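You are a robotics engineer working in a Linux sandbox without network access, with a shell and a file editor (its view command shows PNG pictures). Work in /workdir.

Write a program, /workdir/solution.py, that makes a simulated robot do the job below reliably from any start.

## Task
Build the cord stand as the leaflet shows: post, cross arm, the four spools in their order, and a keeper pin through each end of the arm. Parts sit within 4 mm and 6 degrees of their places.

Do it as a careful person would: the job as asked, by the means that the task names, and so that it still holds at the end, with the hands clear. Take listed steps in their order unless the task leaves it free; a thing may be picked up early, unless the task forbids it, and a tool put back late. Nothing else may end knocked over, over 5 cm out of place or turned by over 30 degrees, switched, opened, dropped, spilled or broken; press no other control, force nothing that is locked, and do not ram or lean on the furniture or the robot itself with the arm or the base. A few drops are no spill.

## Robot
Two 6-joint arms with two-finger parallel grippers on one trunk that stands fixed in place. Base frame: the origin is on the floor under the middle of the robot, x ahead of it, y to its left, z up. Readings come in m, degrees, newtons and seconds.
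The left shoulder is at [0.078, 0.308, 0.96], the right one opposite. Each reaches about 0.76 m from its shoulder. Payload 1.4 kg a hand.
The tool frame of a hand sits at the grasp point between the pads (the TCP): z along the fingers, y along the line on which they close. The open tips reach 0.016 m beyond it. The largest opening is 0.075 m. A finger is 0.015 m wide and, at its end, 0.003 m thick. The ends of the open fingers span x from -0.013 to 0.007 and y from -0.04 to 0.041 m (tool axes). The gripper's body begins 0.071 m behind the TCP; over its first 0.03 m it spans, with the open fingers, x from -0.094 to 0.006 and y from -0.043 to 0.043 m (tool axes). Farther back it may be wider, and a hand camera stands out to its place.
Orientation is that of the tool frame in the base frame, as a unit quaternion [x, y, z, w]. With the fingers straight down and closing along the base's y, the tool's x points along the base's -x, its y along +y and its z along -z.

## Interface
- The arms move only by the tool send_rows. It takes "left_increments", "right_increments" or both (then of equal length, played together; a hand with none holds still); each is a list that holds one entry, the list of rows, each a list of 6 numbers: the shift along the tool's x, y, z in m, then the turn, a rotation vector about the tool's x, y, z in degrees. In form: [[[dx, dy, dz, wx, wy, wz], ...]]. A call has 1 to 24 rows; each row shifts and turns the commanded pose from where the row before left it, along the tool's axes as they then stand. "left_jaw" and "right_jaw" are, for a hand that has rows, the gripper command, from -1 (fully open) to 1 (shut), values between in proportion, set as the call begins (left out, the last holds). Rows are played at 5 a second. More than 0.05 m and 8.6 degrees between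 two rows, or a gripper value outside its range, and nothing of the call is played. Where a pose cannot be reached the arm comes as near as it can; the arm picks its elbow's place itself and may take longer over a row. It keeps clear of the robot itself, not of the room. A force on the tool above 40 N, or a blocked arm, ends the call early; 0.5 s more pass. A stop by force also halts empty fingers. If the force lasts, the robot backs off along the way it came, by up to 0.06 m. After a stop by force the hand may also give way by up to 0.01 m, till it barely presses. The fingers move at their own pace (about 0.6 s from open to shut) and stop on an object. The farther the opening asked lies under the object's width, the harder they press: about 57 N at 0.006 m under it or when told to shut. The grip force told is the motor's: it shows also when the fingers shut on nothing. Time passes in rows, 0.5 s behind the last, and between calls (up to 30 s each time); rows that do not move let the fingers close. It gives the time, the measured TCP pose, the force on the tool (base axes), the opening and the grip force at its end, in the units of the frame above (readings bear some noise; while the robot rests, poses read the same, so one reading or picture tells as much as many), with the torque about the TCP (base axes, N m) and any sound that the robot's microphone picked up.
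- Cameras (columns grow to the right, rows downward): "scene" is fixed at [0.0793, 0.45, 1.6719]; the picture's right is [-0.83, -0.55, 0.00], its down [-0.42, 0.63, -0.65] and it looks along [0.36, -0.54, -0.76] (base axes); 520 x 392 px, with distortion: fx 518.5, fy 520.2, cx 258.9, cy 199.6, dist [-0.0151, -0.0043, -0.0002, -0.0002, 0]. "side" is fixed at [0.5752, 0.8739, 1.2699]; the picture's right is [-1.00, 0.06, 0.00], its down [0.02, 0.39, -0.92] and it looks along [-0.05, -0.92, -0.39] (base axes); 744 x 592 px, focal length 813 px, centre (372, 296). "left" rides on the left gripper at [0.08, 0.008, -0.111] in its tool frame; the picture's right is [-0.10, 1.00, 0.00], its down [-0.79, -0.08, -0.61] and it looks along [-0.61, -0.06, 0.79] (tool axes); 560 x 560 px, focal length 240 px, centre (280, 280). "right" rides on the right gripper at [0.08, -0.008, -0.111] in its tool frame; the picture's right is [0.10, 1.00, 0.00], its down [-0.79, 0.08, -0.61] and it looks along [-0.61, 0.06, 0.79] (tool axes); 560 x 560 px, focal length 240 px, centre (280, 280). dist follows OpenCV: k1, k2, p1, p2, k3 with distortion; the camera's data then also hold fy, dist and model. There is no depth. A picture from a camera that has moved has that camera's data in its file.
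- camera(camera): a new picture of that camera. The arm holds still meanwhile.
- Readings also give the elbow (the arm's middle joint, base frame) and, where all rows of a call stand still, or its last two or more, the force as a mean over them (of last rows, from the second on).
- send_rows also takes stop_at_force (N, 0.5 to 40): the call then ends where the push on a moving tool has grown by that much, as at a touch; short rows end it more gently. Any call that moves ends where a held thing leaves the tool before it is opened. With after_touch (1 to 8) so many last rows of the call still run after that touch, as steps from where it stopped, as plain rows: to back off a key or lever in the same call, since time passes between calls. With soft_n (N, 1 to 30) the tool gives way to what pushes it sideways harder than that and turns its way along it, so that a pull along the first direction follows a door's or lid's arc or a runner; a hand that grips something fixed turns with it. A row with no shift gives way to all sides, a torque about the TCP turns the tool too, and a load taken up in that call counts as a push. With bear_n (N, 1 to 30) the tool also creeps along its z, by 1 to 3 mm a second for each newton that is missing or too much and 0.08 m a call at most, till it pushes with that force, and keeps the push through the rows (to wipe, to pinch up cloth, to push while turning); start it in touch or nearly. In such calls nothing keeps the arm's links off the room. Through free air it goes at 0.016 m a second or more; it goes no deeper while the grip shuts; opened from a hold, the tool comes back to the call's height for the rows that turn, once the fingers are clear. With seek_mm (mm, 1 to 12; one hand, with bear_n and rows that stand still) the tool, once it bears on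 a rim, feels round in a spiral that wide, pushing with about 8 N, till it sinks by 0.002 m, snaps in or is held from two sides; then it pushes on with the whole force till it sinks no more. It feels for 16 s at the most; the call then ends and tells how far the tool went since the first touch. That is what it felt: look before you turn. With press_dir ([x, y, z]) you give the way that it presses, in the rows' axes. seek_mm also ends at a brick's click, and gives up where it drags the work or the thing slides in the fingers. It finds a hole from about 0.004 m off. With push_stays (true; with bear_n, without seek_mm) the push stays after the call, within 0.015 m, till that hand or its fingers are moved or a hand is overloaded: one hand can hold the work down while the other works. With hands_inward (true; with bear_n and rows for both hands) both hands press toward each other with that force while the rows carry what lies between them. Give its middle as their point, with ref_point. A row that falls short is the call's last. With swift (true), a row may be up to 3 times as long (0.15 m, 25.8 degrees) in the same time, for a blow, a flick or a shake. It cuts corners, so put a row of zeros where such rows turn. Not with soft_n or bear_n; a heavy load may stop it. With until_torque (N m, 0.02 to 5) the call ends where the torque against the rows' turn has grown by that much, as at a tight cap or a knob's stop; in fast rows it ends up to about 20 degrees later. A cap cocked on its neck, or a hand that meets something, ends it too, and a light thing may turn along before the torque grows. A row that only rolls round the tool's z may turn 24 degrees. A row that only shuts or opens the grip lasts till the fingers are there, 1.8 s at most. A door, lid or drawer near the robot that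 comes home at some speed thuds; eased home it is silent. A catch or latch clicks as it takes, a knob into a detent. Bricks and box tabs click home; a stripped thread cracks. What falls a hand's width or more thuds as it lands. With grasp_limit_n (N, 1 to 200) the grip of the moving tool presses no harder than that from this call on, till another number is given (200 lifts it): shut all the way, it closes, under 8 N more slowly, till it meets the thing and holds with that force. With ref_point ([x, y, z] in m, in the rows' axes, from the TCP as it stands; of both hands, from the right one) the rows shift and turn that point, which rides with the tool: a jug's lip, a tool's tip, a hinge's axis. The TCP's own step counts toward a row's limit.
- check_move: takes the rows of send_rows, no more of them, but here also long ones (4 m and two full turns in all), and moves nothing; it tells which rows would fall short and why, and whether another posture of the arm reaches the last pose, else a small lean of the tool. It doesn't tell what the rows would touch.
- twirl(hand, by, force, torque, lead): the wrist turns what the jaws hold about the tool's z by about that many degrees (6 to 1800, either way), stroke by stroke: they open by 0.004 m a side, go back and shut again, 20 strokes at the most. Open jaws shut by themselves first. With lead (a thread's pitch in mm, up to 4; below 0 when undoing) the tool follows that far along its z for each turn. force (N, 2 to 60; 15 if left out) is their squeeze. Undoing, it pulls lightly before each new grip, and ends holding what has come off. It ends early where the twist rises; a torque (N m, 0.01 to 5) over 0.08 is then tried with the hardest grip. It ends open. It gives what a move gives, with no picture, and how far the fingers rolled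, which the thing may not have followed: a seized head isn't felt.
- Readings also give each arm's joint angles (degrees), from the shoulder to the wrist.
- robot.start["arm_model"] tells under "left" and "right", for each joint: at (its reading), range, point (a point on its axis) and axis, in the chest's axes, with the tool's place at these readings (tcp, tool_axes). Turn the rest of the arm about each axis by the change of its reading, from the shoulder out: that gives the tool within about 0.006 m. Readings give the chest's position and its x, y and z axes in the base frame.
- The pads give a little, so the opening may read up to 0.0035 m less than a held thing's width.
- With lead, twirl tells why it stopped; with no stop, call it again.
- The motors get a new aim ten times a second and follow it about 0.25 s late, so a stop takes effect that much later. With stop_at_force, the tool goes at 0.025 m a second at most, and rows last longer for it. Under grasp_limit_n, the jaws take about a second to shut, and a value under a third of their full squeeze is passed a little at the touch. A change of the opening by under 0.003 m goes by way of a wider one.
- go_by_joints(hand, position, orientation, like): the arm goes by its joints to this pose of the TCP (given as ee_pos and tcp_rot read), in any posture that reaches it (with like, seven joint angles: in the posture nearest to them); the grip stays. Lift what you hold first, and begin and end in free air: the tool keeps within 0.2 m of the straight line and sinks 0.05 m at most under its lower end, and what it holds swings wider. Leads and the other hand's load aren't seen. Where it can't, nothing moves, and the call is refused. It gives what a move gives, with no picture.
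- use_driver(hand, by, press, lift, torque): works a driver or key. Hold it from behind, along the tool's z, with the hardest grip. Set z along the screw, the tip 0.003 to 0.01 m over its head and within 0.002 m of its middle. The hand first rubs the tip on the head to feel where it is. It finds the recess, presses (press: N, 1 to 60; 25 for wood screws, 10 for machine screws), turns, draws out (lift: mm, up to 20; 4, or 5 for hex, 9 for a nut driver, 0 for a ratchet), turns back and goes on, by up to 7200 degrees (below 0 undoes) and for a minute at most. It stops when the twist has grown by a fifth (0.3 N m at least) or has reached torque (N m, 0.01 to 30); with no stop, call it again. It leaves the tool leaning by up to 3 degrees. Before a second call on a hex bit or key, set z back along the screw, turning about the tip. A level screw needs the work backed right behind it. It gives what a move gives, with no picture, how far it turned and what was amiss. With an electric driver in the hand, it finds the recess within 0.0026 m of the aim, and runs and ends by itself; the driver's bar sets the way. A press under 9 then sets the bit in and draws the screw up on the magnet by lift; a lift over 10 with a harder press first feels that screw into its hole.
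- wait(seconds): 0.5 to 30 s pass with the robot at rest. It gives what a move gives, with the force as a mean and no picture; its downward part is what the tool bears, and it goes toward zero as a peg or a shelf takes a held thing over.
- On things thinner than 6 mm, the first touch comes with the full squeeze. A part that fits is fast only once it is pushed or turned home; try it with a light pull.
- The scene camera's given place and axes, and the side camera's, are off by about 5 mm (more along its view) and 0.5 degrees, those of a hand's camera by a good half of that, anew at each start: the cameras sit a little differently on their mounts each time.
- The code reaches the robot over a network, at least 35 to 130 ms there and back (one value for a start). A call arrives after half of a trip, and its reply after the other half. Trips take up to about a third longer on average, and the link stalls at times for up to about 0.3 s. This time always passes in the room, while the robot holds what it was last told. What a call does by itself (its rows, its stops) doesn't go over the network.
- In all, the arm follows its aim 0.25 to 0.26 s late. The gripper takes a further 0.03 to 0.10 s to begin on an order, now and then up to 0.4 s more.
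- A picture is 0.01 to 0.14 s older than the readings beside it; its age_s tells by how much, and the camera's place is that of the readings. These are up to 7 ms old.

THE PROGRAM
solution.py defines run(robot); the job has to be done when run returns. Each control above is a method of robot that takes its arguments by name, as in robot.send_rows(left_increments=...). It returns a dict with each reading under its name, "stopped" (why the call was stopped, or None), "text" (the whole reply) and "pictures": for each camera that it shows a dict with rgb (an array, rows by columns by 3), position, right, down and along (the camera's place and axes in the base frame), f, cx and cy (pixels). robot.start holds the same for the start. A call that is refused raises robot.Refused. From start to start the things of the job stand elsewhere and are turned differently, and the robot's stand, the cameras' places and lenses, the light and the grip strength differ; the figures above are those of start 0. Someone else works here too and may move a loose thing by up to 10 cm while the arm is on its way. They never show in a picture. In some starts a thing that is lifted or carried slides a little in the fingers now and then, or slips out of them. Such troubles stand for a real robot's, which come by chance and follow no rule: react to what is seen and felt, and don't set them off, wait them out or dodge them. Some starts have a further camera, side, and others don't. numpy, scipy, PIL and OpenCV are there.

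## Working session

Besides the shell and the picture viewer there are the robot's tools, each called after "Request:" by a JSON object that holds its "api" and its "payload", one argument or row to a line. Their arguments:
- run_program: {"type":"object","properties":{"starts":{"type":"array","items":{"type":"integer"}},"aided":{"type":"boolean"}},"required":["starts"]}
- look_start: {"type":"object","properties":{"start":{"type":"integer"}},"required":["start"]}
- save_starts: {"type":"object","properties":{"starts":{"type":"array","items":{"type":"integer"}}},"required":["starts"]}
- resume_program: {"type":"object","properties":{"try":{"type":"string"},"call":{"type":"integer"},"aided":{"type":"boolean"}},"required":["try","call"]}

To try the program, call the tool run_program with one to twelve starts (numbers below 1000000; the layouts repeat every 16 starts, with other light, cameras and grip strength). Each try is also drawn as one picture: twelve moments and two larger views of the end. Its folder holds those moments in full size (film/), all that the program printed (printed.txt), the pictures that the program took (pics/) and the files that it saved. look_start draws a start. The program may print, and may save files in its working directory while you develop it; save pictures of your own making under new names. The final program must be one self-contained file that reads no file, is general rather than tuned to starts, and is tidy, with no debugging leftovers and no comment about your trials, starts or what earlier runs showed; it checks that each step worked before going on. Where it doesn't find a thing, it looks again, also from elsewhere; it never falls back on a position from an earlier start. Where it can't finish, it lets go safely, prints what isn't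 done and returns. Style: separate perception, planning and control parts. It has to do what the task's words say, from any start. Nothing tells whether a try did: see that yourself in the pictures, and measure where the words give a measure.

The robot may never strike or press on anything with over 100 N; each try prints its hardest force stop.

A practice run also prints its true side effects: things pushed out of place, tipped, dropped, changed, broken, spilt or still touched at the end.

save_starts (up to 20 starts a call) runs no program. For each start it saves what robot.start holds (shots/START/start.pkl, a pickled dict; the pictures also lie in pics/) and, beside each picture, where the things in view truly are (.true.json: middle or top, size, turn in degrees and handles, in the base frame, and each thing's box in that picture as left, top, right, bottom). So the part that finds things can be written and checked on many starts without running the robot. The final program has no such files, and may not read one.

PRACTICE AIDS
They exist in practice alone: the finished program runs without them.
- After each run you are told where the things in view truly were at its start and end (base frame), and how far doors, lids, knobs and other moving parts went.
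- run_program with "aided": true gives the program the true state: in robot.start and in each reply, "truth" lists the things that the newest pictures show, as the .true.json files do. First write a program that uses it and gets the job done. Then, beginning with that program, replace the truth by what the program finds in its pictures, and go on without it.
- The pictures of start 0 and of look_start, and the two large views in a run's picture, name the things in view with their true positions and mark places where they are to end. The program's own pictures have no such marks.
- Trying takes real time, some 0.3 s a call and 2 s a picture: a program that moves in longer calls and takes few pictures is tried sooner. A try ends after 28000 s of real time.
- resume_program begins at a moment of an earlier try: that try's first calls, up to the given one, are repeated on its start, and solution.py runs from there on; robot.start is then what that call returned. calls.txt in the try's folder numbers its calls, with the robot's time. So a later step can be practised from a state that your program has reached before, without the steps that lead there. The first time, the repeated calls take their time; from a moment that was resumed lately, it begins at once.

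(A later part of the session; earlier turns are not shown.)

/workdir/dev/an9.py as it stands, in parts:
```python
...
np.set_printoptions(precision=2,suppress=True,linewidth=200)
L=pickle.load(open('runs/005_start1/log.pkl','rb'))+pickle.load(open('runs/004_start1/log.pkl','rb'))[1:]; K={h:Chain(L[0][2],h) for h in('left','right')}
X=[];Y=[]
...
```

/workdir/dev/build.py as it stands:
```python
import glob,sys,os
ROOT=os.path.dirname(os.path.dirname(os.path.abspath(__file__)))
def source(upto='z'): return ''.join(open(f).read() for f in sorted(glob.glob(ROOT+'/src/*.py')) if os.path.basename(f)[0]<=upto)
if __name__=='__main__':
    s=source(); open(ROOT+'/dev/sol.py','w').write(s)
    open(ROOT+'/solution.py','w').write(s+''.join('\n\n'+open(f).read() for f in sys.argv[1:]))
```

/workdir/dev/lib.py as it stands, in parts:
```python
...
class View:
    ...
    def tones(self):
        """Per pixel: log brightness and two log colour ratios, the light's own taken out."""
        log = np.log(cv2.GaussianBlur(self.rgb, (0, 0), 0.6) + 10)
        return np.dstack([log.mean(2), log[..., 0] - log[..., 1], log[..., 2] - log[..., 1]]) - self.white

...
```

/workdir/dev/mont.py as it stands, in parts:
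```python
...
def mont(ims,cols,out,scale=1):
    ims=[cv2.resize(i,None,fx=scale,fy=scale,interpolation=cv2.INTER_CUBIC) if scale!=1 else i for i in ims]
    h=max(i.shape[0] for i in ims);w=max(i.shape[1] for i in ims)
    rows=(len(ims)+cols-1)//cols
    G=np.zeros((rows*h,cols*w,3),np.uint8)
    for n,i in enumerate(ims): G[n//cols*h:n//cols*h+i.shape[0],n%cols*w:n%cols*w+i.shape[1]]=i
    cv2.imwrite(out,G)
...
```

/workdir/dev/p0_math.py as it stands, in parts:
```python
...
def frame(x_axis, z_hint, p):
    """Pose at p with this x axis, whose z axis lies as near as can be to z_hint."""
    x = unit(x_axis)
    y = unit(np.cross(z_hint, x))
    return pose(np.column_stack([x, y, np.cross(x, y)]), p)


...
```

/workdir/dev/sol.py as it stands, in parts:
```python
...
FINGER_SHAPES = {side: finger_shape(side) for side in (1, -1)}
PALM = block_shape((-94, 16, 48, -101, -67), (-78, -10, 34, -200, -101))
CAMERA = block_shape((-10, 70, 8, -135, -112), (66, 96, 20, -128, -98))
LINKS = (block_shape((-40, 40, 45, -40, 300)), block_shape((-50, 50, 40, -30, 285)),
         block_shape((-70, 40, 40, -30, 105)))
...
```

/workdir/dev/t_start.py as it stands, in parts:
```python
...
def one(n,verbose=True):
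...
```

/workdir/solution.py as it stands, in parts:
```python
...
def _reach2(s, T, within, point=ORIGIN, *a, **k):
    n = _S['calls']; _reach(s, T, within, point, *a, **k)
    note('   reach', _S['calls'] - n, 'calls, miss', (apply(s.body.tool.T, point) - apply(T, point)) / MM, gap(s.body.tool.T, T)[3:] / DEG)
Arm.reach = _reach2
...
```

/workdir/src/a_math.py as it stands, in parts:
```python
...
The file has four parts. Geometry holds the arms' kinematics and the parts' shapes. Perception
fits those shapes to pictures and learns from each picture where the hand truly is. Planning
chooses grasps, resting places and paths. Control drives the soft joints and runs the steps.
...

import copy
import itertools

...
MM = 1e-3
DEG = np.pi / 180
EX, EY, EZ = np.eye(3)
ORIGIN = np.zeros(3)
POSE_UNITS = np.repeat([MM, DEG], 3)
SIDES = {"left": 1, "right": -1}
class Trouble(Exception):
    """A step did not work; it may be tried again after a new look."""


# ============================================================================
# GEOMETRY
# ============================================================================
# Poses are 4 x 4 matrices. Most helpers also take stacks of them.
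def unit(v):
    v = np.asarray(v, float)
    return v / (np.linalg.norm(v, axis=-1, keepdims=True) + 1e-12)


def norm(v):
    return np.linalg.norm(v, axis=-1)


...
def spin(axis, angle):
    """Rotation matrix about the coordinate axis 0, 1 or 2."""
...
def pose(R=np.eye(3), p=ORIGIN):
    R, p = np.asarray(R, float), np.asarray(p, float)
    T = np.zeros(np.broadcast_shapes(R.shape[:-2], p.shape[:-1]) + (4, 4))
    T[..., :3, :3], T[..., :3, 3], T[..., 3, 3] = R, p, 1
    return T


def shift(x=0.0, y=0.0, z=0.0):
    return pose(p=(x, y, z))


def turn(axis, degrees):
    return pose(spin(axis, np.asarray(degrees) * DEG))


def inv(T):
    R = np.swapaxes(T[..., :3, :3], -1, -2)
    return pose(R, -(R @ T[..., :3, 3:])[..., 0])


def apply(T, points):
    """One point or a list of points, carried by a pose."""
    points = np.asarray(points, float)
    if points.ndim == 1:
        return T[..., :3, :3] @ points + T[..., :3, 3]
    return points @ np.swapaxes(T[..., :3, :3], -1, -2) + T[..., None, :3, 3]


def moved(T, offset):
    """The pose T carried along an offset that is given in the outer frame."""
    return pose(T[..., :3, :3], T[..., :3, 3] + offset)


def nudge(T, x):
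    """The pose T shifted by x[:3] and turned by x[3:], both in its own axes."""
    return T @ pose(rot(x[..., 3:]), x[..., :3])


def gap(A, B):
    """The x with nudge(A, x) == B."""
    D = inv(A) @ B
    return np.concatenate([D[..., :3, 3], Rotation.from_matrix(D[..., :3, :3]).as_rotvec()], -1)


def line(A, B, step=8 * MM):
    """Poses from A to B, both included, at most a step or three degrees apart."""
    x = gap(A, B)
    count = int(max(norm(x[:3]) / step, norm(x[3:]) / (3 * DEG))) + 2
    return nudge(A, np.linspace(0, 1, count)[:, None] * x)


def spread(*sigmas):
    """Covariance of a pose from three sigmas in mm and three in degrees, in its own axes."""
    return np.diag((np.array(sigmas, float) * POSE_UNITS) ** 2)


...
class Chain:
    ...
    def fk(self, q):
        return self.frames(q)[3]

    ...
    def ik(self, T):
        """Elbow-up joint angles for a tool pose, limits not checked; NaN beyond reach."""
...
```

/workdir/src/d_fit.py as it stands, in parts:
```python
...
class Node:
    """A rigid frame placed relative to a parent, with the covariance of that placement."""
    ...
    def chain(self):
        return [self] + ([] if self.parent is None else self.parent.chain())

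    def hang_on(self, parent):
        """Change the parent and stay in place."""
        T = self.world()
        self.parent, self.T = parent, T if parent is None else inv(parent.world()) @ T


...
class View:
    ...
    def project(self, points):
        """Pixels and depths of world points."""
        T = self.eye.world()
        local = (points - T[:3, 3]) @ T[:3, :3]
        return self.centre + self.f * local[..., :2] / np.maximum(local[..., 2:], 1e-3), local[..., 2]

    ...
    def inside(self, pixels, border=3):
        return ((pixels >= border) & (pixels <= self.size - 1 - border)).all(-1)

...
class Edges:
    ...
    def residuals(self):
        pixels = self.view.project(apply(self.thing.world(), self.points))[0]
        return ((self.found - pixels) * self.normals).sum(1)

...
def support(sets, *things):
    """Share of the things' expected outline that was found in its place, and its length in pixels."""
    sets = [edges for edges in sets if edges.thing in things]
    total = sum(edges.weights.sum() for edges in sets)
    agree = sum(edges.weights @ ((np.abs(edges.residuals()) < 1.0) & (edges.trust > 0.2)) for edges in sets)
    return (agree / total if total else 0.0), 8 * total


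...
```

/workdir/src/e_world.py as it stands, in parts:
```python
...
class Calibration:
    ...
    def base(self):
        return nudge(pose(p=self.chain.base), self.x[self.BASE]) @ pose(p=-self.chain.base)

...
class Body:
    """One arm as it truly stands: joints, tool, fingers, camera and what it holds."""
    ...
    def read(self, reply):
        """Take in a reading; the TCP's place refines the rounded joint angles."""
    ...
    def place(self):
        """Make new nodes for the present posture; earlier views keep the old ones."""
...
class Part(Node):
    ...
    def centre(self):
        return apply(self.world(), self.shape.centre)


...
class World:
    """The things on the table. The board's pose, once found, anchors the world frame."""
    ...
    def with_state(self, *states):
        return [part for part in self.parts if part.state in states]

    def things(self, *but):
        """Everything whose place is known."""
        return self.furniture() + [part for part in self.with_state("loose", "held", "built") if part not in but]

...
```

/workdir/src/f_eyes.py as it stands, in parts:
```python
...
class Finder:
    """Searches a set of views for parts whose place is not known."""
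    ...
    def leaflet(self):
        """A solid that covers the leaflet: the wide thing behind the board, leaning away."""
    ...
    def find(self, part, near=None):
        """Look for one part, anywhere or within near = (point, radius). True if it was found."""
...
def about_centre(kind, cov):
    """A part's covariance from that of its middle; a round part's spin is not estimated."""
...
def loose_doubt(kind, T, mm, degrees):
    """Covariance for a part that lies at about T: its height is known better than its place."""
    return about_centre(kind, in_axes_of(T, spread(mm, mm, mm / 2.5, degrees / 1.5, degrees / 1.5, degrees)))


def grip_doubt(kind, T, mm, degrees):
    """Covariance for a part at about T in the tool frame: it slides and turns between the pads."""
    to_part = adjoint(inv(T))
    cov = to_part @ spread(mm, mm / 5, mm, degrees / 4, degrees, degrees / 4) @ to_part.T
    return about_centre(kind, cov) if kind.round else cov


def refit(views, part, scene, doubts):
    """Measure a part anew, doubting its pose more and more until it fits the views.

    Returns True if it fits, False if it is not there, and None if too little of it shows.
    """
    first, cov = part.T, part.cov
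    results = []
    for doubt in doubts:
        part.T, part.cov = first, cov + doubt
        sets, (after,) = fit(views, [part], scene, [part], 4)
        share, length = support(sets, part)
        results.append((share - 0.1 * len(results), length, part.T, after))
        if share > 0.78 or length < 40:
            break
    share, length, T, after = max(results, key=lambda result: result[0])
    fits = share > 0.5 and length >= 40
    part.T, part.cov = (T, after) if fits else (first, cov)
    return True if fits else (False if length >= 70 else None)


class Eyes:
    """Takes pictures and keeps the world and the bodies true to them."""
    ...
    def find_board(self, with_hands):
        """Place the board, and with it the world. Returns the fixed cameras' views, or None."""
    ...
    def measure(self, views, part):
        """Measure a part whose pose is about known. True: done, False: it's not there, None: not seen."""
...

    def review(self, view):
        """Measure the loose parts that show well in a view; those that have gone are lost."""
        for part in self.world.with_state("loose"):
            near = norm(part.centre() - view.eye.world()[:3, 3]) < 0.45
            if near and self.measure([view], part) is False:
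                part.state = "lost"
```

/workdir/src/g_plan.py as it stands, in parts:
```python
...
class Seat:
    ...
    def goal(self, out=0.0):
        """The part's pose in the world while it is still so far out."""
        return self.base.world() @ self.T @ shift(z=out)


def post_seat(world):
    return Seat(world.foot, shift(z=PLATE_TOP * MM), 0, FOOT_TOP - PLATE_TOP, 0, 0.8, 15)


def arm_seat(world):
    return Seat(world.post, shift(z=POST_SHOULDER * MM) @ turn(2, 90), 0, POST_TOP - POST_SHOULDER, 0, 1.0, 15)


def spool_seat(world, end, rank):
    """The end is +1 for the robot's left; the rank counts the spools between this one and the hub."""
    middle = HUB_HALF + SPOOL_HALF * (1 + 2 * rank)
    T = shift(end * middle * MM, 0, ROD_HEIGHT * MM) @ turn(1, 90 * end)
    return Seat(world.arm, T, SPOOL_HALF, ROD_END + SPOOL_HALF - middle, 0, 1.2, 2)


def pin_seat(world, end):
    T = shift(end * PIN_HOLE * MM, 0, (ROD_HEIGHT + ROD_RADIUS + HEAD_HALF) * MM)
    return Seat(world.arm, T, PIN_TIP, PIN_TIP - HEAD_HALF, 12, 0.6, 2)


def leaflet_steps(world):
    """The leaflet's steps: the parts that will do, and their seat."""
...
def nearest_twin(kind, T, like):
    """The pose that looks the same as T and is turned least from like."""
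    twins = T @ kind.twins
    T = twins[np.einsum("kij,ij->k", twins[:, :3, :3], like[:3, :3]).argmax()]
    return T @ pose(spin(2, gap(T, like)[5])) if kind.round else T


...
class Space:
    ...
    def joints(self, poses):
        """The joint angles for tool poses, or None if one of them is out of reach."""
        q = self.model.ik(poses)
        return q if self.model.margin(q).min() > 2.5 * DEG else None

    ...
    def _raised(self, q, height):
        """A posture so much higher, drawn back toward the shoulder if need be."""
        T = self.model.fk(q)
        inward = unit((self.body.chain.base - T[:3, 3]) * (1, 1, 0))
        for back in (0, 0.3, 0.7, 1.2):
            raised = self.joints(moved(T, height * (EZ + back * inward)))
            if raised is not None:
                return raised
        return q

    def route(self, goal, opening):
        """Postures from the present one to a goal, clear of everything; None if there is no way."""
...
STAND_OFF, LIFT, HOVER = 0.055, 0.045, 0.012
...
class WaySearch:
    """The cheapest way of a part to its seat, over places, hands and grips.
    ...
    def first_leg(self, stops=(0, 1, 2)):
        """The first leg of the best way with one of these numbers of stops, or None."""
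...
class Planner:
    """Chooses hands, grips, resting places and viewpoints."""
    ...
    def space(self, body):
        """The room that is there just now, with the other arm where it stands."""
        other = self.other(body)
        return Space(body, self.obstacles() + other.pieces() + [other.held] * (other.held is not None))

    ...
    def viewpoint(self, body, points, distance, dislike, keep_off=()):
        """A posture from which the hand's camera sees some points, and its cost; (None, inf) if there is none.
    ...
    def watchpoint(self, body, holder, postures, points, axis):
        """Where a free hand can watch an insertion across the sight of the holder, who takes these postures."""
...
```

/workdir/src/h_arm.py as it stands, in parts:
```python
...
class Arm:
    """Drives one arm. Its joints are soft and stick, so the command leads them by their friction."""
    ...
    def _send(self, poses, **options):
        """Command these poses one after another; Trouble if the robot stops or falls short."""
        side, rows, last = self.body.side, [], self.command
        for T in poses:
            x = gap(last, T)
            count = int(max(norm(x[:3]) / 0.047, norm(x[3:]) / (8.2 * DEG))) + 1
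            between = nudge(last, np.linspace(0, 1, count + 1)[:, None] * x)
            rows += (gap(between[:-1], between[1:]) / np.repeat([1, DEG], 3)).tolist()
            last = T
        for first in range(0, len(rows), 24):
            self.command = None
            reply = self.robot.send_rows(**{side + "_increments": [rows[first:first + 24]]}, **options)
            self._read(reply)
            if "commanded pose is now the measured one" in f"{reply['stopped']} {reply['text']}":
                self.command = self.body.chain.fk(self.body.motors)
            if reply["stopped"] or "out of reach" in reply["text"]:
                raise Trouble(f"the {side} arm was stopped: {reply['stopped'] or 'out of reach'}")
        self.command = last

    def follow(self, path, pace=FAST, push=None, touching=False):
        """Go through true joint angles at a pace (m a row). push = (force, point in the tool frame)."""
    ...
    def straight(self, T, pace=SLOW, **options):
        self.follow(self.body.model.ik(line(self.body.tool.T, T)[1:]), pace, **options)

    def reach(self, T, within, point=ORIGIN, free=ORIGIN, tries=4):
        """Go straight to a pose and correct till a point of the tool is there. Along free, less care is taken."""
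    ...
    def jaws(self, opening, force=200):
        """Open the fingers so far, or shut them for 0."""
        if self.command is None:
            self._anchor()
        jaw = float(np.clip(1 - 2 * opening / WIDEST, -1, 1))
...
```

```bash
cd /workdir; cat > src/i_job.py <<'EOF'


# ----------------------------------------------------------------------------
# Both arms: moving about, looking, taking and putting down
# ----------------------------------------------------------------------------

# Points of the board's left half to look at (m), each with a line of sight.
FIRST_SIGHTS = (((0.0, 0.27), (0.35, 0.1, -1)), ((0.03, 0.08), (0.5, -0.45, -1)), ((0.08, 0.2), (0.8, -0.1, -1)))
MORE_SIGHTS = (((-0.15, 0.12), (0, -0.3, -1)), ((-0.12, 0.4), (0, 0.3, -1)), ((0.18, 0.05), (0.8, -0.6, -1)),
               ((0.18, 0.35), (0.8, 0.3, -1)), ((-0.04, 0.05), (0.4, -1, -0.6)), ((0.0, 0.5), (0.3, 0.5, -1)))


class Crew:
    """The two arms with their cameras."""

    def __init__(self, robot):
        self.world = World()
        self.bodies = {side: Body(robot.start, side) for side in SIDES}
        self.arms = {body: Arm(robot, body, self.bodies) for body in self.bodies.values()}
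        self.eyes = Eyes(robot, self.world, self.bodies)
        self.planner = Planner(self.world, self.bodies)
        self.last_view = None

    def go(self, body, q):
        """Bring an arm to a posture by a free path."""
        path = None if np.isnan(q).any() else self.planner.space(body).route(q, body.opening)
        if path is None:
            raise Trouble(f"no free path for the {body.side} arm")
        self.arms[body].follow(path[1:])

    def open(self, body, opening):
        if abs(opening - body.opening) > 2 * MM:
            self.arms[body].jaws(opening)

    def park(self, body):
        """Put an arm out of the way, beside the board."""
        sign = SIDES[body.side]
        T = shift(0.27, 0.49 * sign, 1.0) @ turn(2, 25 * sign) @ turn(1, 180)
        if norm(body.tool.T[:3, 3] - T[:3, 3]) > 0.04:
            self.go(body, body.model.ik(T))

    def rise(self, body):
        """Lift a hand above whatever may lie on the table unseen."""
        height = self.world.board.T[2, 3] + 0.12 - body.tool.T[2, 3]
        if height > 0.02:
            with contextlib.suppress(Trouble):
                self.go(body, self.planner.space(body).raised(body.q, height))

    def look(self, body):
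        """A placed picture from a hand; what it shows of the loose parts is taken in."""
        view = self.eyes.look(body.side) or self.eyes.look(body.side)
        if view is None:
            raise Trouble(f"the {body.side} camera's picture could not be placed")
        self.eyes.review(view)
        self.last_view = view
        return view

    def look_at(self, body, point, wish, distance=0.38):
        """A placed picture of a point, about along a wished line of sight; None if the hand can't get one."""
        with contextlib.suppress(Trouble):
            self.park(self.planner.other(body))
            q, _ = self.planner.viewpoint(body, np.array([point + 0.03 * EZ]), distance,
                                          lambda sights: 4 * norm(sights - unit(wish)) ** 2)
            if q is not None:
                self.go(body, q)
                return self.look(body)
        return None

    def tour(self, sights):
        """Pictures of the whole table, each half by its own hand."""
        for side, sign in SIDES.items():
            for (x, y), wish in sights:
                point = apply(self.world.board.T, (x, y * sign, -0.03))
                yield self.look_at(self.bodies[side], point, np.array(wish) * (1, sign, 1))

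    def survey(self):
        """Find the board and the parts; the pictures also teach each arm where it truly is."""
        world = self.world
        views = self.eyes.find_board(False) or self.eyes.find_board(True)
        if not views:
            raise Trouble("the board was not found")
        Finder(world, views).find(world.post)
        views += self.tour(FIRST_SIGHTS)
        world.post.state = "lost"
        finder = Finder(world, [view for view in views if view is not None])
        world.leaflet = finder.leaflet()
        for part in world.parts:
            finder.find(part)

    def _more_views(self, part):
        """Ever more pictures in which a lost part may show, the cheapest first."""
        yield [self.last_view]
        for body in self.arms:
            self.rise(body)
        yield [self.eyes.look(name) for name in self.eyes.fixed]
        if part.cov is not None:
            point = np.r_[part.centre()[:2], self.world.board.T[2, 3]]
            for body in sorted(self.arms, key=lambda body: norm(body.chain.base - point)):
                outward = unit((point - body.chain.base) * (1, 1, 0))
                for swing in (0, 50, -50):
                    yield [self.look_at(body, point, spin(2, swing * DEG) @ outward * (0.5 + abs(swing) / 100) - EZ, 0.3)]
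        for view in self.tour(FIRST_SIGHTS + MORE_SIGHTS):
            yield [view]

    def search(self, part):
        """Look for a lost part from one place after another. True if it was found."""
        views = []
        for more in self._more_views(part):
            more = [view for view in more if view is not None]
            views = views[-3:] + more
            if more and Finder(self.world, views).find(part):
                return True
        return False

    def take(self, part, leg):
        """Grip a part, lift it and see how it sits in the hand."""
        body, arm, kind = leg.body, self.arms[leg.body], part.kind
        tool, away = leg.take.tool, leg.take.away
        grip, known = inv(leg.source) @ tool, self.world.with_state("loose")
        self.park(self.planner.other(body))
        self.go(body, body.model.ik(moved(tool, away)))
        self.open(body, leg.take.opening)
        for share in (0.4, 0.0):
            self.look(body)
            if known != self.world.with_state("loose"):
                raise Trouble("a part has been moved")
            tool = nearest_twin(kind, part.T, leg.source) @ grip
            change = gap(leg.take.tool, tool)
            if norm(change[:3]) > 6 * MM or norm(change[3:]) > 8 * DEG:
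                raise Trouble(f"the {part.name} lies otherwise than planned")
            arm.reach(moved(tool, share * away), 1.5 * MM if share else 1 * MM, 10 * MM * EZ)
        off = gap(body.tool.T, tool) * (1, 0, 1, 0, 1, 0)
        arm.jaws(0)
        self.last_view = None
        if abs(body.opening - leg.width) > 5.5 * MM:
            arm.jaws(leg.take.opening)
            arm.straight(moved(tool, away), touching=True)
            self.look(body)
            raise Trouble(f"the fingers missed the {part.name}")
        part.T, part.state, body.held = nudge(np.eye(4), off) @ inv(grip), "held", part
        part.parent, part.cov = body.tool, grip_doubt(kind, part.T, 1.0, 2.0)
        arm.straight(moved(body.tool.T, LIFT * EZ), touching=True)

    def release(self, body, visit):
        """Open the fingers and back off; the part counts as loose where it was let go."""
        part, arm = body.held, self.arms[body]
        part.hang_on(None)
        part.state, body.held = "loose", None
        part.cov = loose_doubt(part.kind, part.T, 1.5, 3)
        arm.jaws(visit.opening)
        self.last_view = None
        arm.straight(moved(body.tool.T, visit.away), touching=True)

    def put_down(self, part, leg):
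        """Leave the held part at a resting place."""
        body, arm = leg.body, self.arms[leg.body]
        self.go(body, body.model.ik(moved(leg.target @ inv(part.T), 0.03 * EZ)))
        if not self.eyes.measure([self.look(body)], part):
            raise Trouble(f"the {part.name} does not show in the hand")
        tool = leg.target @ inv(part.T)
        arm.reach(moved(tool, 4 * MM * EZ), 1.5 * MM)
        arm.straight(moved(tool, -1 * MM * EZ), touching=True)
        self.release(body, leg.give)
        self.look(body)


# ----------------------------------------------------------------------------
# Fitting one part
# ----------------------------------------------------------------------------

class Fitting:
    """Brings a held part into its seat while the other hand's camera watches from the side."""

    def __init__(self, crew, part, leg, seat):
        self.crew, self.part, self.leg, self.seat = crew, part, leg, seat
        self.body, self.arm, self.watcher = leg.body, crew.arms[leg.body], None
        self.twin = inv(seat.goal()) @ leg.target
        self.axis = seat.goal()[:3, 2]

    def tool_at(self, out):
        return self.seat.goal(out) @ self.twin @ inv(self.part.T)

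    def tip(self):
        """The part's leading point, in the tool frame."""
        return apply(self.part.T @ inv(self.twin), self.seat.tip)

    def miss(self):
        """How far the leading point is from its place, in the seat's axes."""
        return apply(inv(self.seat.goal()) @ self.body.tool.T, self.tip()) - self.seat.tip

    def views(self):
        """New pictures, with the stand measured in them."""
        views = [self.crew.look(self.body)]
        with contextlib.suppress(Trouble):
            views += [self.crew.look(self.watcher)] if self.watcher else []
        for thing in self.seat.base.chain()[::-1]:
            if thing in self.crew.world.parts:
                self.crew.eyes.measure(views, thing)
        return views

    def inspect(self):
        if self.crew.eyes.measure(self.views(), self.part) is False:
            raise Trouble(f"the {self.part.name} does not show in the hand")
        note("   miss", self.miss() / MM, gap(self.tool_at(0), self.body.tool.T)[3:] / DEG)

    def post_watcher(self):
        crew, seat, other = self.crew, self.seat, self.crew.planner.other(self.body)
        home = self.tool_at(seat.let_go)
        tools = [self.tool_at(seat.depth), self.tool_at(seat.depth / 2), home, moved(home, self.leg.give.away)]
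        postures = [q for q in self.body.model.ik(np.array(tools)) if not np.isnan(q).any()]
        points = np.array([apply(seat.goal(seat.depth + out), seat.tip) for out in (0.003, 0.015)])
        q = crew.planner.watchpoint(other, self.body, postures, points, self.axis)
        if q is not None:
            with contextlib.suppress(Trouble):
                crew.go(other, q)
                self.watcher = other
        note("watcher", q is not None, self.watcher is not None)

    def align(self):
        """Hold the leading point just before the mouth of the seat."""
        seat = self.seat
        for _ in range(3):
            self.arm.reach(self.tool_at(seat.depth + 4 * MM), seat.slack, self.tip(), self.axis, 6)
            self.inspect()
            if norm(self.miss()[:2]) < 1.3 * seat.slack:
                return

    def enter(self):
        """Try to go in; True if the part did, else it is drawn back."""
        seat, arm = self.seat, self.arm
        arm.straight(self.tool_at(seat.depth - 9 * MM), 4 * MM, touching=True)
        note("entered", self.miss() / MM, self.body.force)
        self.inspect()
        if self.miss()[2] < seat.depth - 5 * MM and norm(self.miss()[:2]) < 3 * MM:
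            return True
        arm.straight(moved(self.body.tool.T, self.axis * (seat.depth + 6 * MM - self.miss()[2])), touching=True)
        return False

    def slide_home(self):
        seat, arm, body = self.seat, self.arm, self.body
        if self.miss()[2] > seat.let_go + 1 * MM:
            arm.straight(self.tool_at(seat.let_go), 5 * MM, touching=True)
        note("slid", self.miss() / MM, body.force)
        for share in (1, 1.5, 2) if seat.force else ():
            with contextlib.suppress(Blocked):
                arm.straight(moved(body.tool.T, -self.axis * (max(self.miss()[2], 0) + 1 * MM)),
                             push=(-self.axis * share * seat.force, self.tip()))
            note("pushed", self.miss() / MM, body.force)
            arm.straight(body.tool.T, touching=True)
            self.inspect()
            if self.miss()[2] < 1.2 * MM:
                break

    def run(self):
        """Returns how far out of its seat the part is in the end, or None if it is not in it."""
        crew, body, seat = self.crew, self.body, self.seat
        crew.park(crew.planner.other(body))
        crew.go(body, body.model.ik(self.tool_at(seat.depth + HOVER + 0.01)))
        self.post_watcher()
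        self.inspect()
        for _ in range(6):
            self.align()
            if self.enter():
                break
        else:
            raise Trouble(f"the {self.part.name} did not enter")
        self.slide_home()
        crew.release(body, self.leg.give)
        self.part.state = "lost"
        return crew.eyes.find_in_seat(self.views(), self.part, seat)


# ----------------------------------------------------------------------------
# The job
# ----------------------------------------------------------------------------

class Job:
    """Builds the parts in, in the leaflet's order."""

    def __init__(self, robot):
        self.crew = Crew(robot)
        self.world, self.planner = self.crew.world, self.crew.planner

    def notice_drops(self):
        for body, arm in self.crew.arms.items():
            if body.held is not None:
                arm.jaws(0)
                if body.opening < 2 * MM:
                    body.held.hang_on(None)
                    body.held.state, body.held = "lost", None
                    self.crew.last_view = None

    def plan(self, parts, seat):
        """The part to use for a seat and its next leg."""
        options = []
        for part in [part for part in parts if part.state == "held"] or [p for p in parts if p.state == "loose"]:
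            obstacles = self.planner.obstacles(part)
            leg = WaySearch(self.planner, part, seat, obstacles, obstacles).first_leg()
            if leg is not None:
                options.append((part, leg))
        if not options:
            raise Trouble(f"no way to bring the {parts[0].name} to its place")
        return min(options, key=lambda option: option[1].cost)

    def advance(self, parts, seat):
        """Do the next thing that brings one of these parts to the seat. True once it is there."""
        crew = self.crew
        if not self.world.with_state("held"):
            for part in self.world.with_state("lost"):
                crew.search(part)
        part, leg = self.plan(parts, seat)
        note("leg", part.name, part.state, leg.body.side, leg.final, leg.cost)
        if part.state == "loose":
            crew.take(part, leg)
        elif not leg.final:
            crew.put_down(part, leg)
        else:
            out = Fitting(crew, part, leg, seat).run()
            note("RESULT", part.name, out and out / MM, part.state, gap(seat.T, part.T) / POSE_UNITS)
            return out is not None
        return False

    def install(self, parts, seat):
        troubles = 0
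        for _ in range(30):
            try:
                if self.advance(parts, seat):
                    return
            except Trouble as trouble:
                note("TROUBLE", trouble)
                troubles += 1
                if troubles > 5:
                    raise
                self.notice_drops()
        raise Trouble(f"the {parts[0].name} could not be brought to its place")

    def run(self):
        self.crew.survey()
        for parts, seat in leaflet_steps(self.world):
            self.install(parts, seat)
        for body in self.crew.arms:
            self.crew.park(body)


def note(*words):
    pass


def run(robot):
    try:
        Job(robot).run()
    except Trouble as trouble:
        print("Not done:", trouble)
EOF
python - <<'EOF'
def sub(f,a,b,n=1):
    s=open(f).read(); assert s.count(a)>=1,(f,a); open(f,'w').write(s.replace(a,b) if n==0 else s.replace(a,b,n))
sub('src/a_math.py','import copy\n','import contextlib\nimport copy\n')
sub('src/a_math.py','''    """A step did not work; it may be tried again after a new look."""
''','''    """A step did not work; it may be tried again after a new look."""


class Blocked(Trouble):
    """An arm met something and was stopped."""
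''')
sub('src/g_plan.py','_raised','raised',0)
sub('src/g_plan.py','''            raised = self.joints(moved(T, height * (EZ + back * inward)))
            if raised is not None:
                return raised''','''            higher = self.joints(moved(T, height * (EZ + back * inward)))
            if higher is not None:
                return higher''')
sub('src/g_plan.py','0, 0.8, 15)','0, 0.8, 6)')
sub('src/g_plan.py','0, 1.0, 15)','0, 1.0, 6)')
sub('src/g_plan.py','0, 1.2, 2)','0, 1.2, 1)')
sub('src/g_plan.py','12, 0.6, 2)','12, 0.6, 0)')
sub('src/h_arm.py','''                self.command = self.body.chain.fk(self.body.motors)
''','''                self.command = self.body.chain.fk(self.body.motors)
                raise Blocked(f"the {side} arm was blocked")
''')
s=open('src/f_eyes.py').read()
a=s.index('    def review(self, view):')
s=s[:a]+'''    def review(self, view):
        """Measure the loose parts that show well in a view; those that have gone are lost."""
        for part in self.world.with_state("loose"):
            pixels, depth = view.project(apply(part.T, part.shape.corners))
            if 0.03 < depth.min() < 0.42 and view.inside(pixels).mean() > 0.6:
                if self.measure([view], part) is False:
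                    part.state = "lost"

    def find_in_seat(self, views, part, seat):
        """Look for a part all along its way into a seat. Returns how far out it is, or None."""
        best, results = 0, []
        for out in np.arange(0, seat.depth, 6 * MM):
            trial = Node(seat.T @ shift(z=out), seat.base, part.shape, about_centre(part.kind, spread(1, 1, 3, 2, 2, 2)))
            sets, (cov,) = fit(views, [trial], self.world.things(part) + [trial], [trial], 4)
            share, length = support(sets, trial)
            results.append((share * (length > 30), trial.T, cov))
            if results[-1][0] > 0.9:
                break
        share, T, cov = max(results, key=lambda result: result[0])
        note("   in seat", share, len(results))
        if share < 0.55:
            return None
        part.T, part.cov, part.parent, part.state = T, cov, seat.base, "built"
        return gap(seat.T, T)[2]
'''
s=s.replace("best, results = 0, []","results = []")
open('src/f_eyes.py','w').write(s)
EOF
cat > dev/tail.py <<'EOF'
import time as _time, pickle as _pickle, os as _os, traceback as _tb
np.set_printoptions(precision=1, suppress=True, linewidth=200)
_S = dict(n=0, t0=_time.process_time(), clock=0, calls=0, sets=[], log=None, out=None, truth=None, views={})
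def note(*w): print(f"[{_S['calls']:3d} {_S['clock']:4.0f}s p{_S['n']:02d}]", *[round(float(x), 2) if isinstance(x, (float, np.floating)) else x for x in w], flush=True, file=_S['out'])
class _Rec:
    def __init__(s, r): s.r, s.start, s.Refused = r, r.start, r.Refused; _S['log'] = open('log.pkl', 'wb'); s._dump('start', {}, r.start)
    def _dump(s, name, kw, rep):
        d = dict(rep); d['pictures'] = {k: dict(v, rgb=cv2.imencode('.png', v['rgb'])[1]) for k, v in rep.get('pictures', {}).items()}
        _pickle.dump((name, kw, d), _S['log']); _S['log'].flush()
    def __getattr__(s, name):
        def f(**kw):
            try: rep = getattr(s.r, name)(**kw)
            except s.Refused as e: note('REFUSED', name, e); raise
            _S['calls'] += 1; _S['clock'] = rep.get('clock', _S['clock']); s._dump(name, kw, rep)
            if name == 'camera': _S['n'] += 1; _S['truth'] = rep.get('truth')
            else:
                _flush()
                odd = [l for l in rep['text'].splitlines() if not l.startswith(('left_', 'right_', 'clock', 'chest', 'stops so far', 'stopped in')) and 'joints allow' not in l]
                if rep['stopped'] or odd: note('text', rep['stopped'], ' | '.join(odd)[:300])
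            return rep
        return f
def _flush():
    for n, view in _S['views'].values():
        last = {}
        for e, p, r in _S['sets']:
            if e.view is view: last[id(e.thing.shape), id(e.thing) if isinstance(e.thing, Part) else 0] = (p, e.found, e.trust, r)
        _pickle.dump(('overlay', n, list(last.values())), _S['log'])
    _S['sets'], _S['views'] = [], {}
_fit = fit
def fit(views, things, scene, free, *a, **k):
    sets, covs = _fit(views, things, scene, free, *a, **k)
    if isinstance(things[0], Part) or things[0].parent is not None or len(things) > 1:
        _S['sets'] += [(e, np.float32(e.view.project(apply(e.thing.world(), e.points))[0]), np.float32(e.residuals())) for e in sets]
    _S['last'] = support(sets, *things)
    return sets, covs
_take = Eyes._take
def _take2(s, name): v = _take(s, name); v.number = _S['n']; _S['views'][id(v)] = (_S['n'], v); return v
Eyes._take = _take2
_look = Eyes.look
def _look2(s, name):
    b = s.bodies.get(name); T = b and b.tool.T; v = _look(s, name)
    x = gap(T, b.tool.T) / POSE_UNITS if b else np.zeros(6)
    if v is None or _S['last'][0] < .9 or _S['last'][1] < 500 or norm(x[:3]) > 2.5 or not b: note('look', name, v is not None, np.round(_S['last'][0], 2), int(_S['last'][1]), x)
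    return v
Eyes.look = _look2
def _node(n): return (n.world(), n.T, n.cov)
def _snap(eyes, views, part, what):
    W = eyes.world
    d = dict(what=what, board=W.board.T, foot=_node(W.foot), part=W.parts.index(part), parts=[(p.state, *_node(p)) for p in W.parts],
             views=[(v.number, v.eye.world(), v.tones[0, 0].copy(), [(n.world(), _SHAPES.index(n.shape)) for n in v.robot]) for v in views])
    _pickle.dump(('snap', _S['n'], d), _S['log'])
_SHAPES = [FINGER_SHAPES[1], FINGER_SHAPES[-1], *LINKS, PALM, CAMERA]
_measure = Eyes.measure
def _measure2(s, views, part):
    _snap(s, views, part, 'measure')
    T = part.T; r = _measure(s, views, part); x = gap(T @ pose(p=part.shape.centre), part.T @ pose(p=part.shape.centre)) / POSE_UNITS
    if r is False or r is None and part.state == 'held' or r and (_S['last'][0] < .75 or norm(x[:3]) > 1. or norm(x[3:]) > 1.5): note('      measure', part.name, part.state, r, np.round(_S['last'][0], 2), int(_S['last'][1]), x)
    return r
Eyes.measure = _measure2
_find = Finder.find
def _find2(s, part, near=None):
    r = _find(s, part, near); note('find', part.name, r, r and apply(inv(s.world.board.T), part.centre()) / MM); return r
Finder.find = _find2
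_reach = Arm.reach
def _reach2(s, T, within, point=ORIGIN, *a, **k):
    n = _S['calls']; _reach(s, T, within, point, *a, **k); m = (apply(s.body.tool.T, point) - apply(T, point)) / MM
    if _S['calls'] - n > 3 or norm(m) > 2: note('      reach', _S['calls'] - n, 'calls, miss', m, gap(s.body.tool.T, T)[3:] / DEG)
Arm.reach = _reach2
_jaws = Arm.jaws
def _jaws2(s, *a, **k):
    _jaws(s, *a, **k)
    if not a[0]: note('   jaws', s.body.side, round(s.body.opening / MM, 1))
Arm.jaws = _jaws2
_send = Arm._send
def _send2(s, poses, **k):
    _pickle.dump(('command', s.body.side, (s.command, np.array(poses), s.lead.copy(), s.body.motors.copy(), s.body.held is not None)), _S['log']); _send(s, poses, **k)
Arm._send = _send2
_run = run
def run(robot):
    _S['out'] = open('notes.txt', 'w')
    try: _run(_Rec(robot))
    except Exception: print(_tb.format_exc())
    _flush(); _S['log'].flush(); note('END cpu', _time.process_time() - _S['t0'])
EOF
cat > dev/ov.py <<'EOF'
"""ov.py RUN n[,x,y,r] ... -> v/ov.png : pictures with the last fitted edges"""
import sys,pickle,cv2,numpy as np,glob
sys.path.insert(0,'/workdir/dev')
from mont import mont
def stream(run):
    f=open(glob.glob(f'/workdir/runs/{run}*')[0]+'/log.pkl','rb')
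    while True:
        try: yield pickle.load(f)
        except Exception: return
def load(run):
    pics,ov,n={}, {},0
    for a,b,c in stream(run):
        if a=='camera': n+=1; pics[n]=c['pictures'][b['camera']]; pics[n]['name']=b['camera']
        elif a=='overlay': ov[b]=c
    return pics,ov
def draw(p,sets,scale,plain=False):
    im=cv2.resize(cv2.imdecode(p['rgb'],1)[...,::-1].copy(),None,fx=scale,fy=scale,interpolation=cv2.INTER_CUBIC)
    for P,F,Tr,R in ([] if plain else sets):
        for a,b,t,x in zip(P,F,Tr,R):
            a=np.int32(((np.clip(a,-999,2000)+.5)*scale-.5)*16); b=np.int32(((b+.5)*scale-.5)*16)
            col=(0,255,0) if t>.2 and abs(x)<1 else (0,0,255) if t>.2 else (255,0,255)
            if t>.2 and abs(x)>=1: cv2.line(im,a,b,col,1,cv2.LINE_AA,4)
            cv2.circle(im,a,12,col,-1,cv2.LINE_AA,4)
    return im
if __name__=='__main__':
    pics,ov=load(sys.argv[1]); ims=[]; args=[a for a in sys.argv[2:] if a[0]!='-']; size=560 if len(args)>2 else 760
    if len(args)>6: size=400
    for a in args:
        n,x,y,r=(list(map(int,a.split(',')))+[280,280,280])[:4]; s=size/(2*r)
        im=draw(pics[n],ov.get(n,[]),s,'-p' in sys.argv); im=cv2.copyMakeBorder(im,900,900,900,900,0)
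        im=im[900+int((y-r)*s):,900+int((x-r)*s):][:size,:size].copy(); cv2.putText(im,f"{n} {pics[n]['name']}",(4,16),0,.55,(0,255,255),1); ims.append(im)
    mont(ims,min(len(ims),2 if len(ims) in (2,4) else 3 if len(ims)<=6 else 4),'/workdir/v/ov.png')
EOF
python dev/build.py dev/tail.py && python -c "
import sys; sys.path.insert(0,'dev'); import sol" && python dev/t_plan.py 2 11
```

```text
layout 2 [0.47 0.03]
layout 11 [ 0.53 -0.07]
   cross arm    right fit  cost  2.5 w 12 take[tilt  48 az   22 open 20 c 0.0] give[tilt  61 az  -17 open 20 c 0.0] 0.1s
```

Request:
{"api": "run_program", "payload": {
  "starts": [33,34,35,43]
}}

```text
start 33: the program ran to its end; ended at 390 s after 188 calls; force stops 0; side effects: twine black is still touched; picture: runs/009_start33/film.png
truly, at the start (base frame, m): stand post middle [0.4, -0.175, 0.811], turned -90.0 degrees; cross arm middle [0.527, -0.272, 0.768], turned -85.0 degrees; black cord spool middle [0.328, -0.045, 0.764], turned 109.0 degrees; red cord spool middle [0.309, 0.096, 0.764], turned -125.0 degrees; green cord spool middle [0.572, 0.036, 0.773], turned -27.0 degrees; blue cord spool middle [0.345, 0.257, 0.769], turned 22.0 degrees; keeper pin middle [0.423, -0.221, 0.756], turned 45.0 degrees; keeper pin middle [0.319, -0.268, 0.759], turned 45.0 degrees; stand foot middle [0.435, -0.025, 0.767], turned -90.0 degrees; blue work board middle [0.475, -0.025, 0.756], turned -90.0 degrees
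truly, at the end (base frame, m): stand post middle [0.435, -0.025, 0.819], turned -90.0 degrees; cross arm middle [0.436, -0.025, 0.881], turned -90.0 degrees; black cord spool middle [0.436, 0.138, 0.89], turned 92.0 degrees; red cord spool middle [0.436, -0.063, 0.887], turned -89.0 degrees; green cord spool middle [0.572, 0.036, 0.773], turned -27.0 degrees; blue cord spool middle [0.345, 0.257, 0.769], turned 21.0 degrees; keeper pin middle [0.422, -0.222, 0.756], turned 45.0 degrees; keeper pin middle [0.319, -0.268, 0.759], turned 45.0 degrees; stand foot middle [0.435, -0.025, 0.767], turned -90.0 degrees; blue work board middle [0.475, -0.025, 0.756], turned -90.0 degrees
Not done: the black spool does not show in the hand

start 34: the program ran to its end; ended at 590 s after 337 calls; force stops 0; side effects: twine pin is still touched; picture: runs/009_start34/film.png
truly, at the start (base frame, m): stand post middle [0.4, -0.125, 0.811], turned -90.0 degrees; cross arm middle [0.311, -0.123, 0.759], turned 100.0 degrees; black cord spool middle [0.392, 0.332, 0.774], turned 139.0 degrees; red cord spool middle [0.311, 0.187, 0.764], turned -2.0 degrees; green cord spool middle [0.59, 0.294, 0.773], turned -86.0 degrees; blue cord spool middle [0.305, 0.109, 0.764], turned 158.0 degrees; keeper pin middle [0.329, 0.048, 0.759], turned 105.0 degrees; keeper pin middle [0.329, -0.322, 0.759], turned 54.0 degrees; stand foot middle [0.435, 0.025, 0.767], turned -90.0 degrees; blue work board middle [0.475, 0.025, 0.756], turned -90.0 degrees
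truly, at the end (base frame, m): stand post middle [0.435, 0.025, 0.819], turned -91.0 degrees; cross arm middle [0.435, 0.025, 0.881], turned 87.0 degrees; black cord spool middle [0.437, 0.062, 0.887], turned 88.0 degrees; red cord spool middle [0.434, -0.012, 0.887], turned -93.0 degrees; green cord spool middle [0.439, 0.103, 0.887], turned -91.0 degrees; blue cord spool middle [0.432, -0.052, 0.887], turned 87.0 degrees; keeper pin middle [0.432, -0.087, 0.918], turned 146.0 degrees; keeper pin middle [0.329, -0.322, 0.759], turned 54.0 degrees; stand foot middle [0.435, 0.025, 0.767], turned -90.0 degrees; blue work board middle [0.475, 0.025, 0.756], turned -90.0 degrees; cord stand leaflet middle [0.85, -0.018, 0.873], turned -75.0 degrees
Not done: the keeper pin does not show in the hand

start 35: the program ran to its end; ended at 548 s after 296 calls; force stops 0; side effects: twine green is still touched; picture: runs/009_start35/film.png
truly, at the start (base frame, m): stand post middle [0.35, -0.125, 0.811], turned -90.0 degrees; cross arm middle [0.534, -0.097, 0.768], turned 101.0 degrees; black cord spool middle [0.559, 0.362, 0.768], turned -139.0 degrees; red cord spool middle [0.597, 0.22, 0.764], turned 25.0 degrees; green cord spool middle [0.248, -0.017, 0.764], turned -83.0 degrees; blue cord spool middle [0.576, 0.082, 0.764], turned 129.0 degrees; keeper pin middle [0.432, -0.173, 0.756], turned -12.0 degrees; keeper pin middle [0.304, -0.341, 0.759], turned -171.0 degrees; stand foot middle [0.385, 0.025, 0.767], turned -90.0 degrees; blue work board middle [0.425, 0.025, 0.756], turned -90.0 degrees
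truly, at the end (base frame, m): stand post middle [0.473, 0.135, 0.76], turned 0.0 degrees; cross arm middle [0.42, 0.112, 0.831], turned 117.0 degrees; black cord spool middle [0.407, 0.14, 0.853], turned 117.0 degrees; red cord spool middle [0.509, -0.033, 0.769], turned 2.0 degrees; green cord spool middle [0.378, 0.197, 0.885], turned -63.0 degrees; blue cord spool middle [0.468, -0.133, 0.774], turned -72.0 degrees; keeper pin middle [0.431, -0.173, 0.756], turned -12.0 degrees; keeper pin middle [0.304, -0.341, 0.759], turned -171.0 degrees; stand foot middle [0.377, 0.022, 0.767], turned -85.0 degrees; blue work board middle [0.425, 0.025, 0.756], turned -90.0 degrees; cord stand leaflet middle [0.748, -0.009, 0.873], turned -88.0 degrees
truly, parts that move: brown mailer right front ear turns from 90 (shut) to 0 (open) degrees: -0 at the start, -0 to -0 on the way, -0 at the end; brown mailer front wall turns from 90 (shut) to 0 (open) degrees: 0 at the start, 0 to 0 on the way, 0 at the end; brown mailer left front ear turns from 90 (shut) to 0 (open) degrees: -0 at the start, -0 to -0 on the way, -0 at the end
Not done: the right camera's picture could not be placed

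start 43: the program ran to its end; ended at 489 s after 252 calls; force stops 0; side effects: twine black is still touched; picture: runs/009_start43/film.png
truly, at the start (base frame, m): stand post middle [0.45, -0.225, 0.811], turned -90.0 degrees; cross arm middle [0.667, -0.256, 0.764], turned -47.0 degrees; black cord spool middle [0.594, 0.101, 0.773], turned -22.0 degrees; red cord spool middle [0.355, 0.042, 0.764], turned -137.0 degrees; green cord spool middle [0.36, 0.13, 0.764], turned 68.0 degrees; blue cord spool middle [0.497, 0.239, 0.773], turned -95.0 degrees; keeper pin middle [0.38, -0.212, 0.759], turned -161.0 degrees; keeper pin middle [0.357, -0.374, 0.759], turned 125.0 degrees; stand foot middle [0.485, -0.075, 0.767], turned -90.0 degrees; blue work board middle [0.525, -0.075, 0.756], turned -90.0 degrees
truly, at the end (base frame, m): stand post middle [0.484, -0.135, 0.782], turned 90.0 degrees; cross arm middle [0.483, 0.049, 0.869], turned -91.0 degrees; black cord spool middle [0.484, 0.089, 0.881], turned -91.0 degrees; red cord spool middle [0.482, 0.011, 0.871], turned -91.0 degrees; green cord spool middle [0.36, 0.13, 0.764], turned 68.0 degrees; blue cord spool middle [0.497, 0.239, 0.773], turned -95.0 degrees; keeper pin middle [0.38, -0.212, 0.759], turned -161.0 degrees; keeper pin middle [0.357, -0.374, 0.759], turned 125.0 degrees; stand foot middle [0.485, -0.075, 0.767], turned -90.0 degrees; blue work board middle [0.525, -0.075, 0.756], turned -90.0 degrees; cord stand leaflet middle [0.914, -0.005, 0.873], turned -100.0 degrees
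Not done: the black spool does not show in the hand
```

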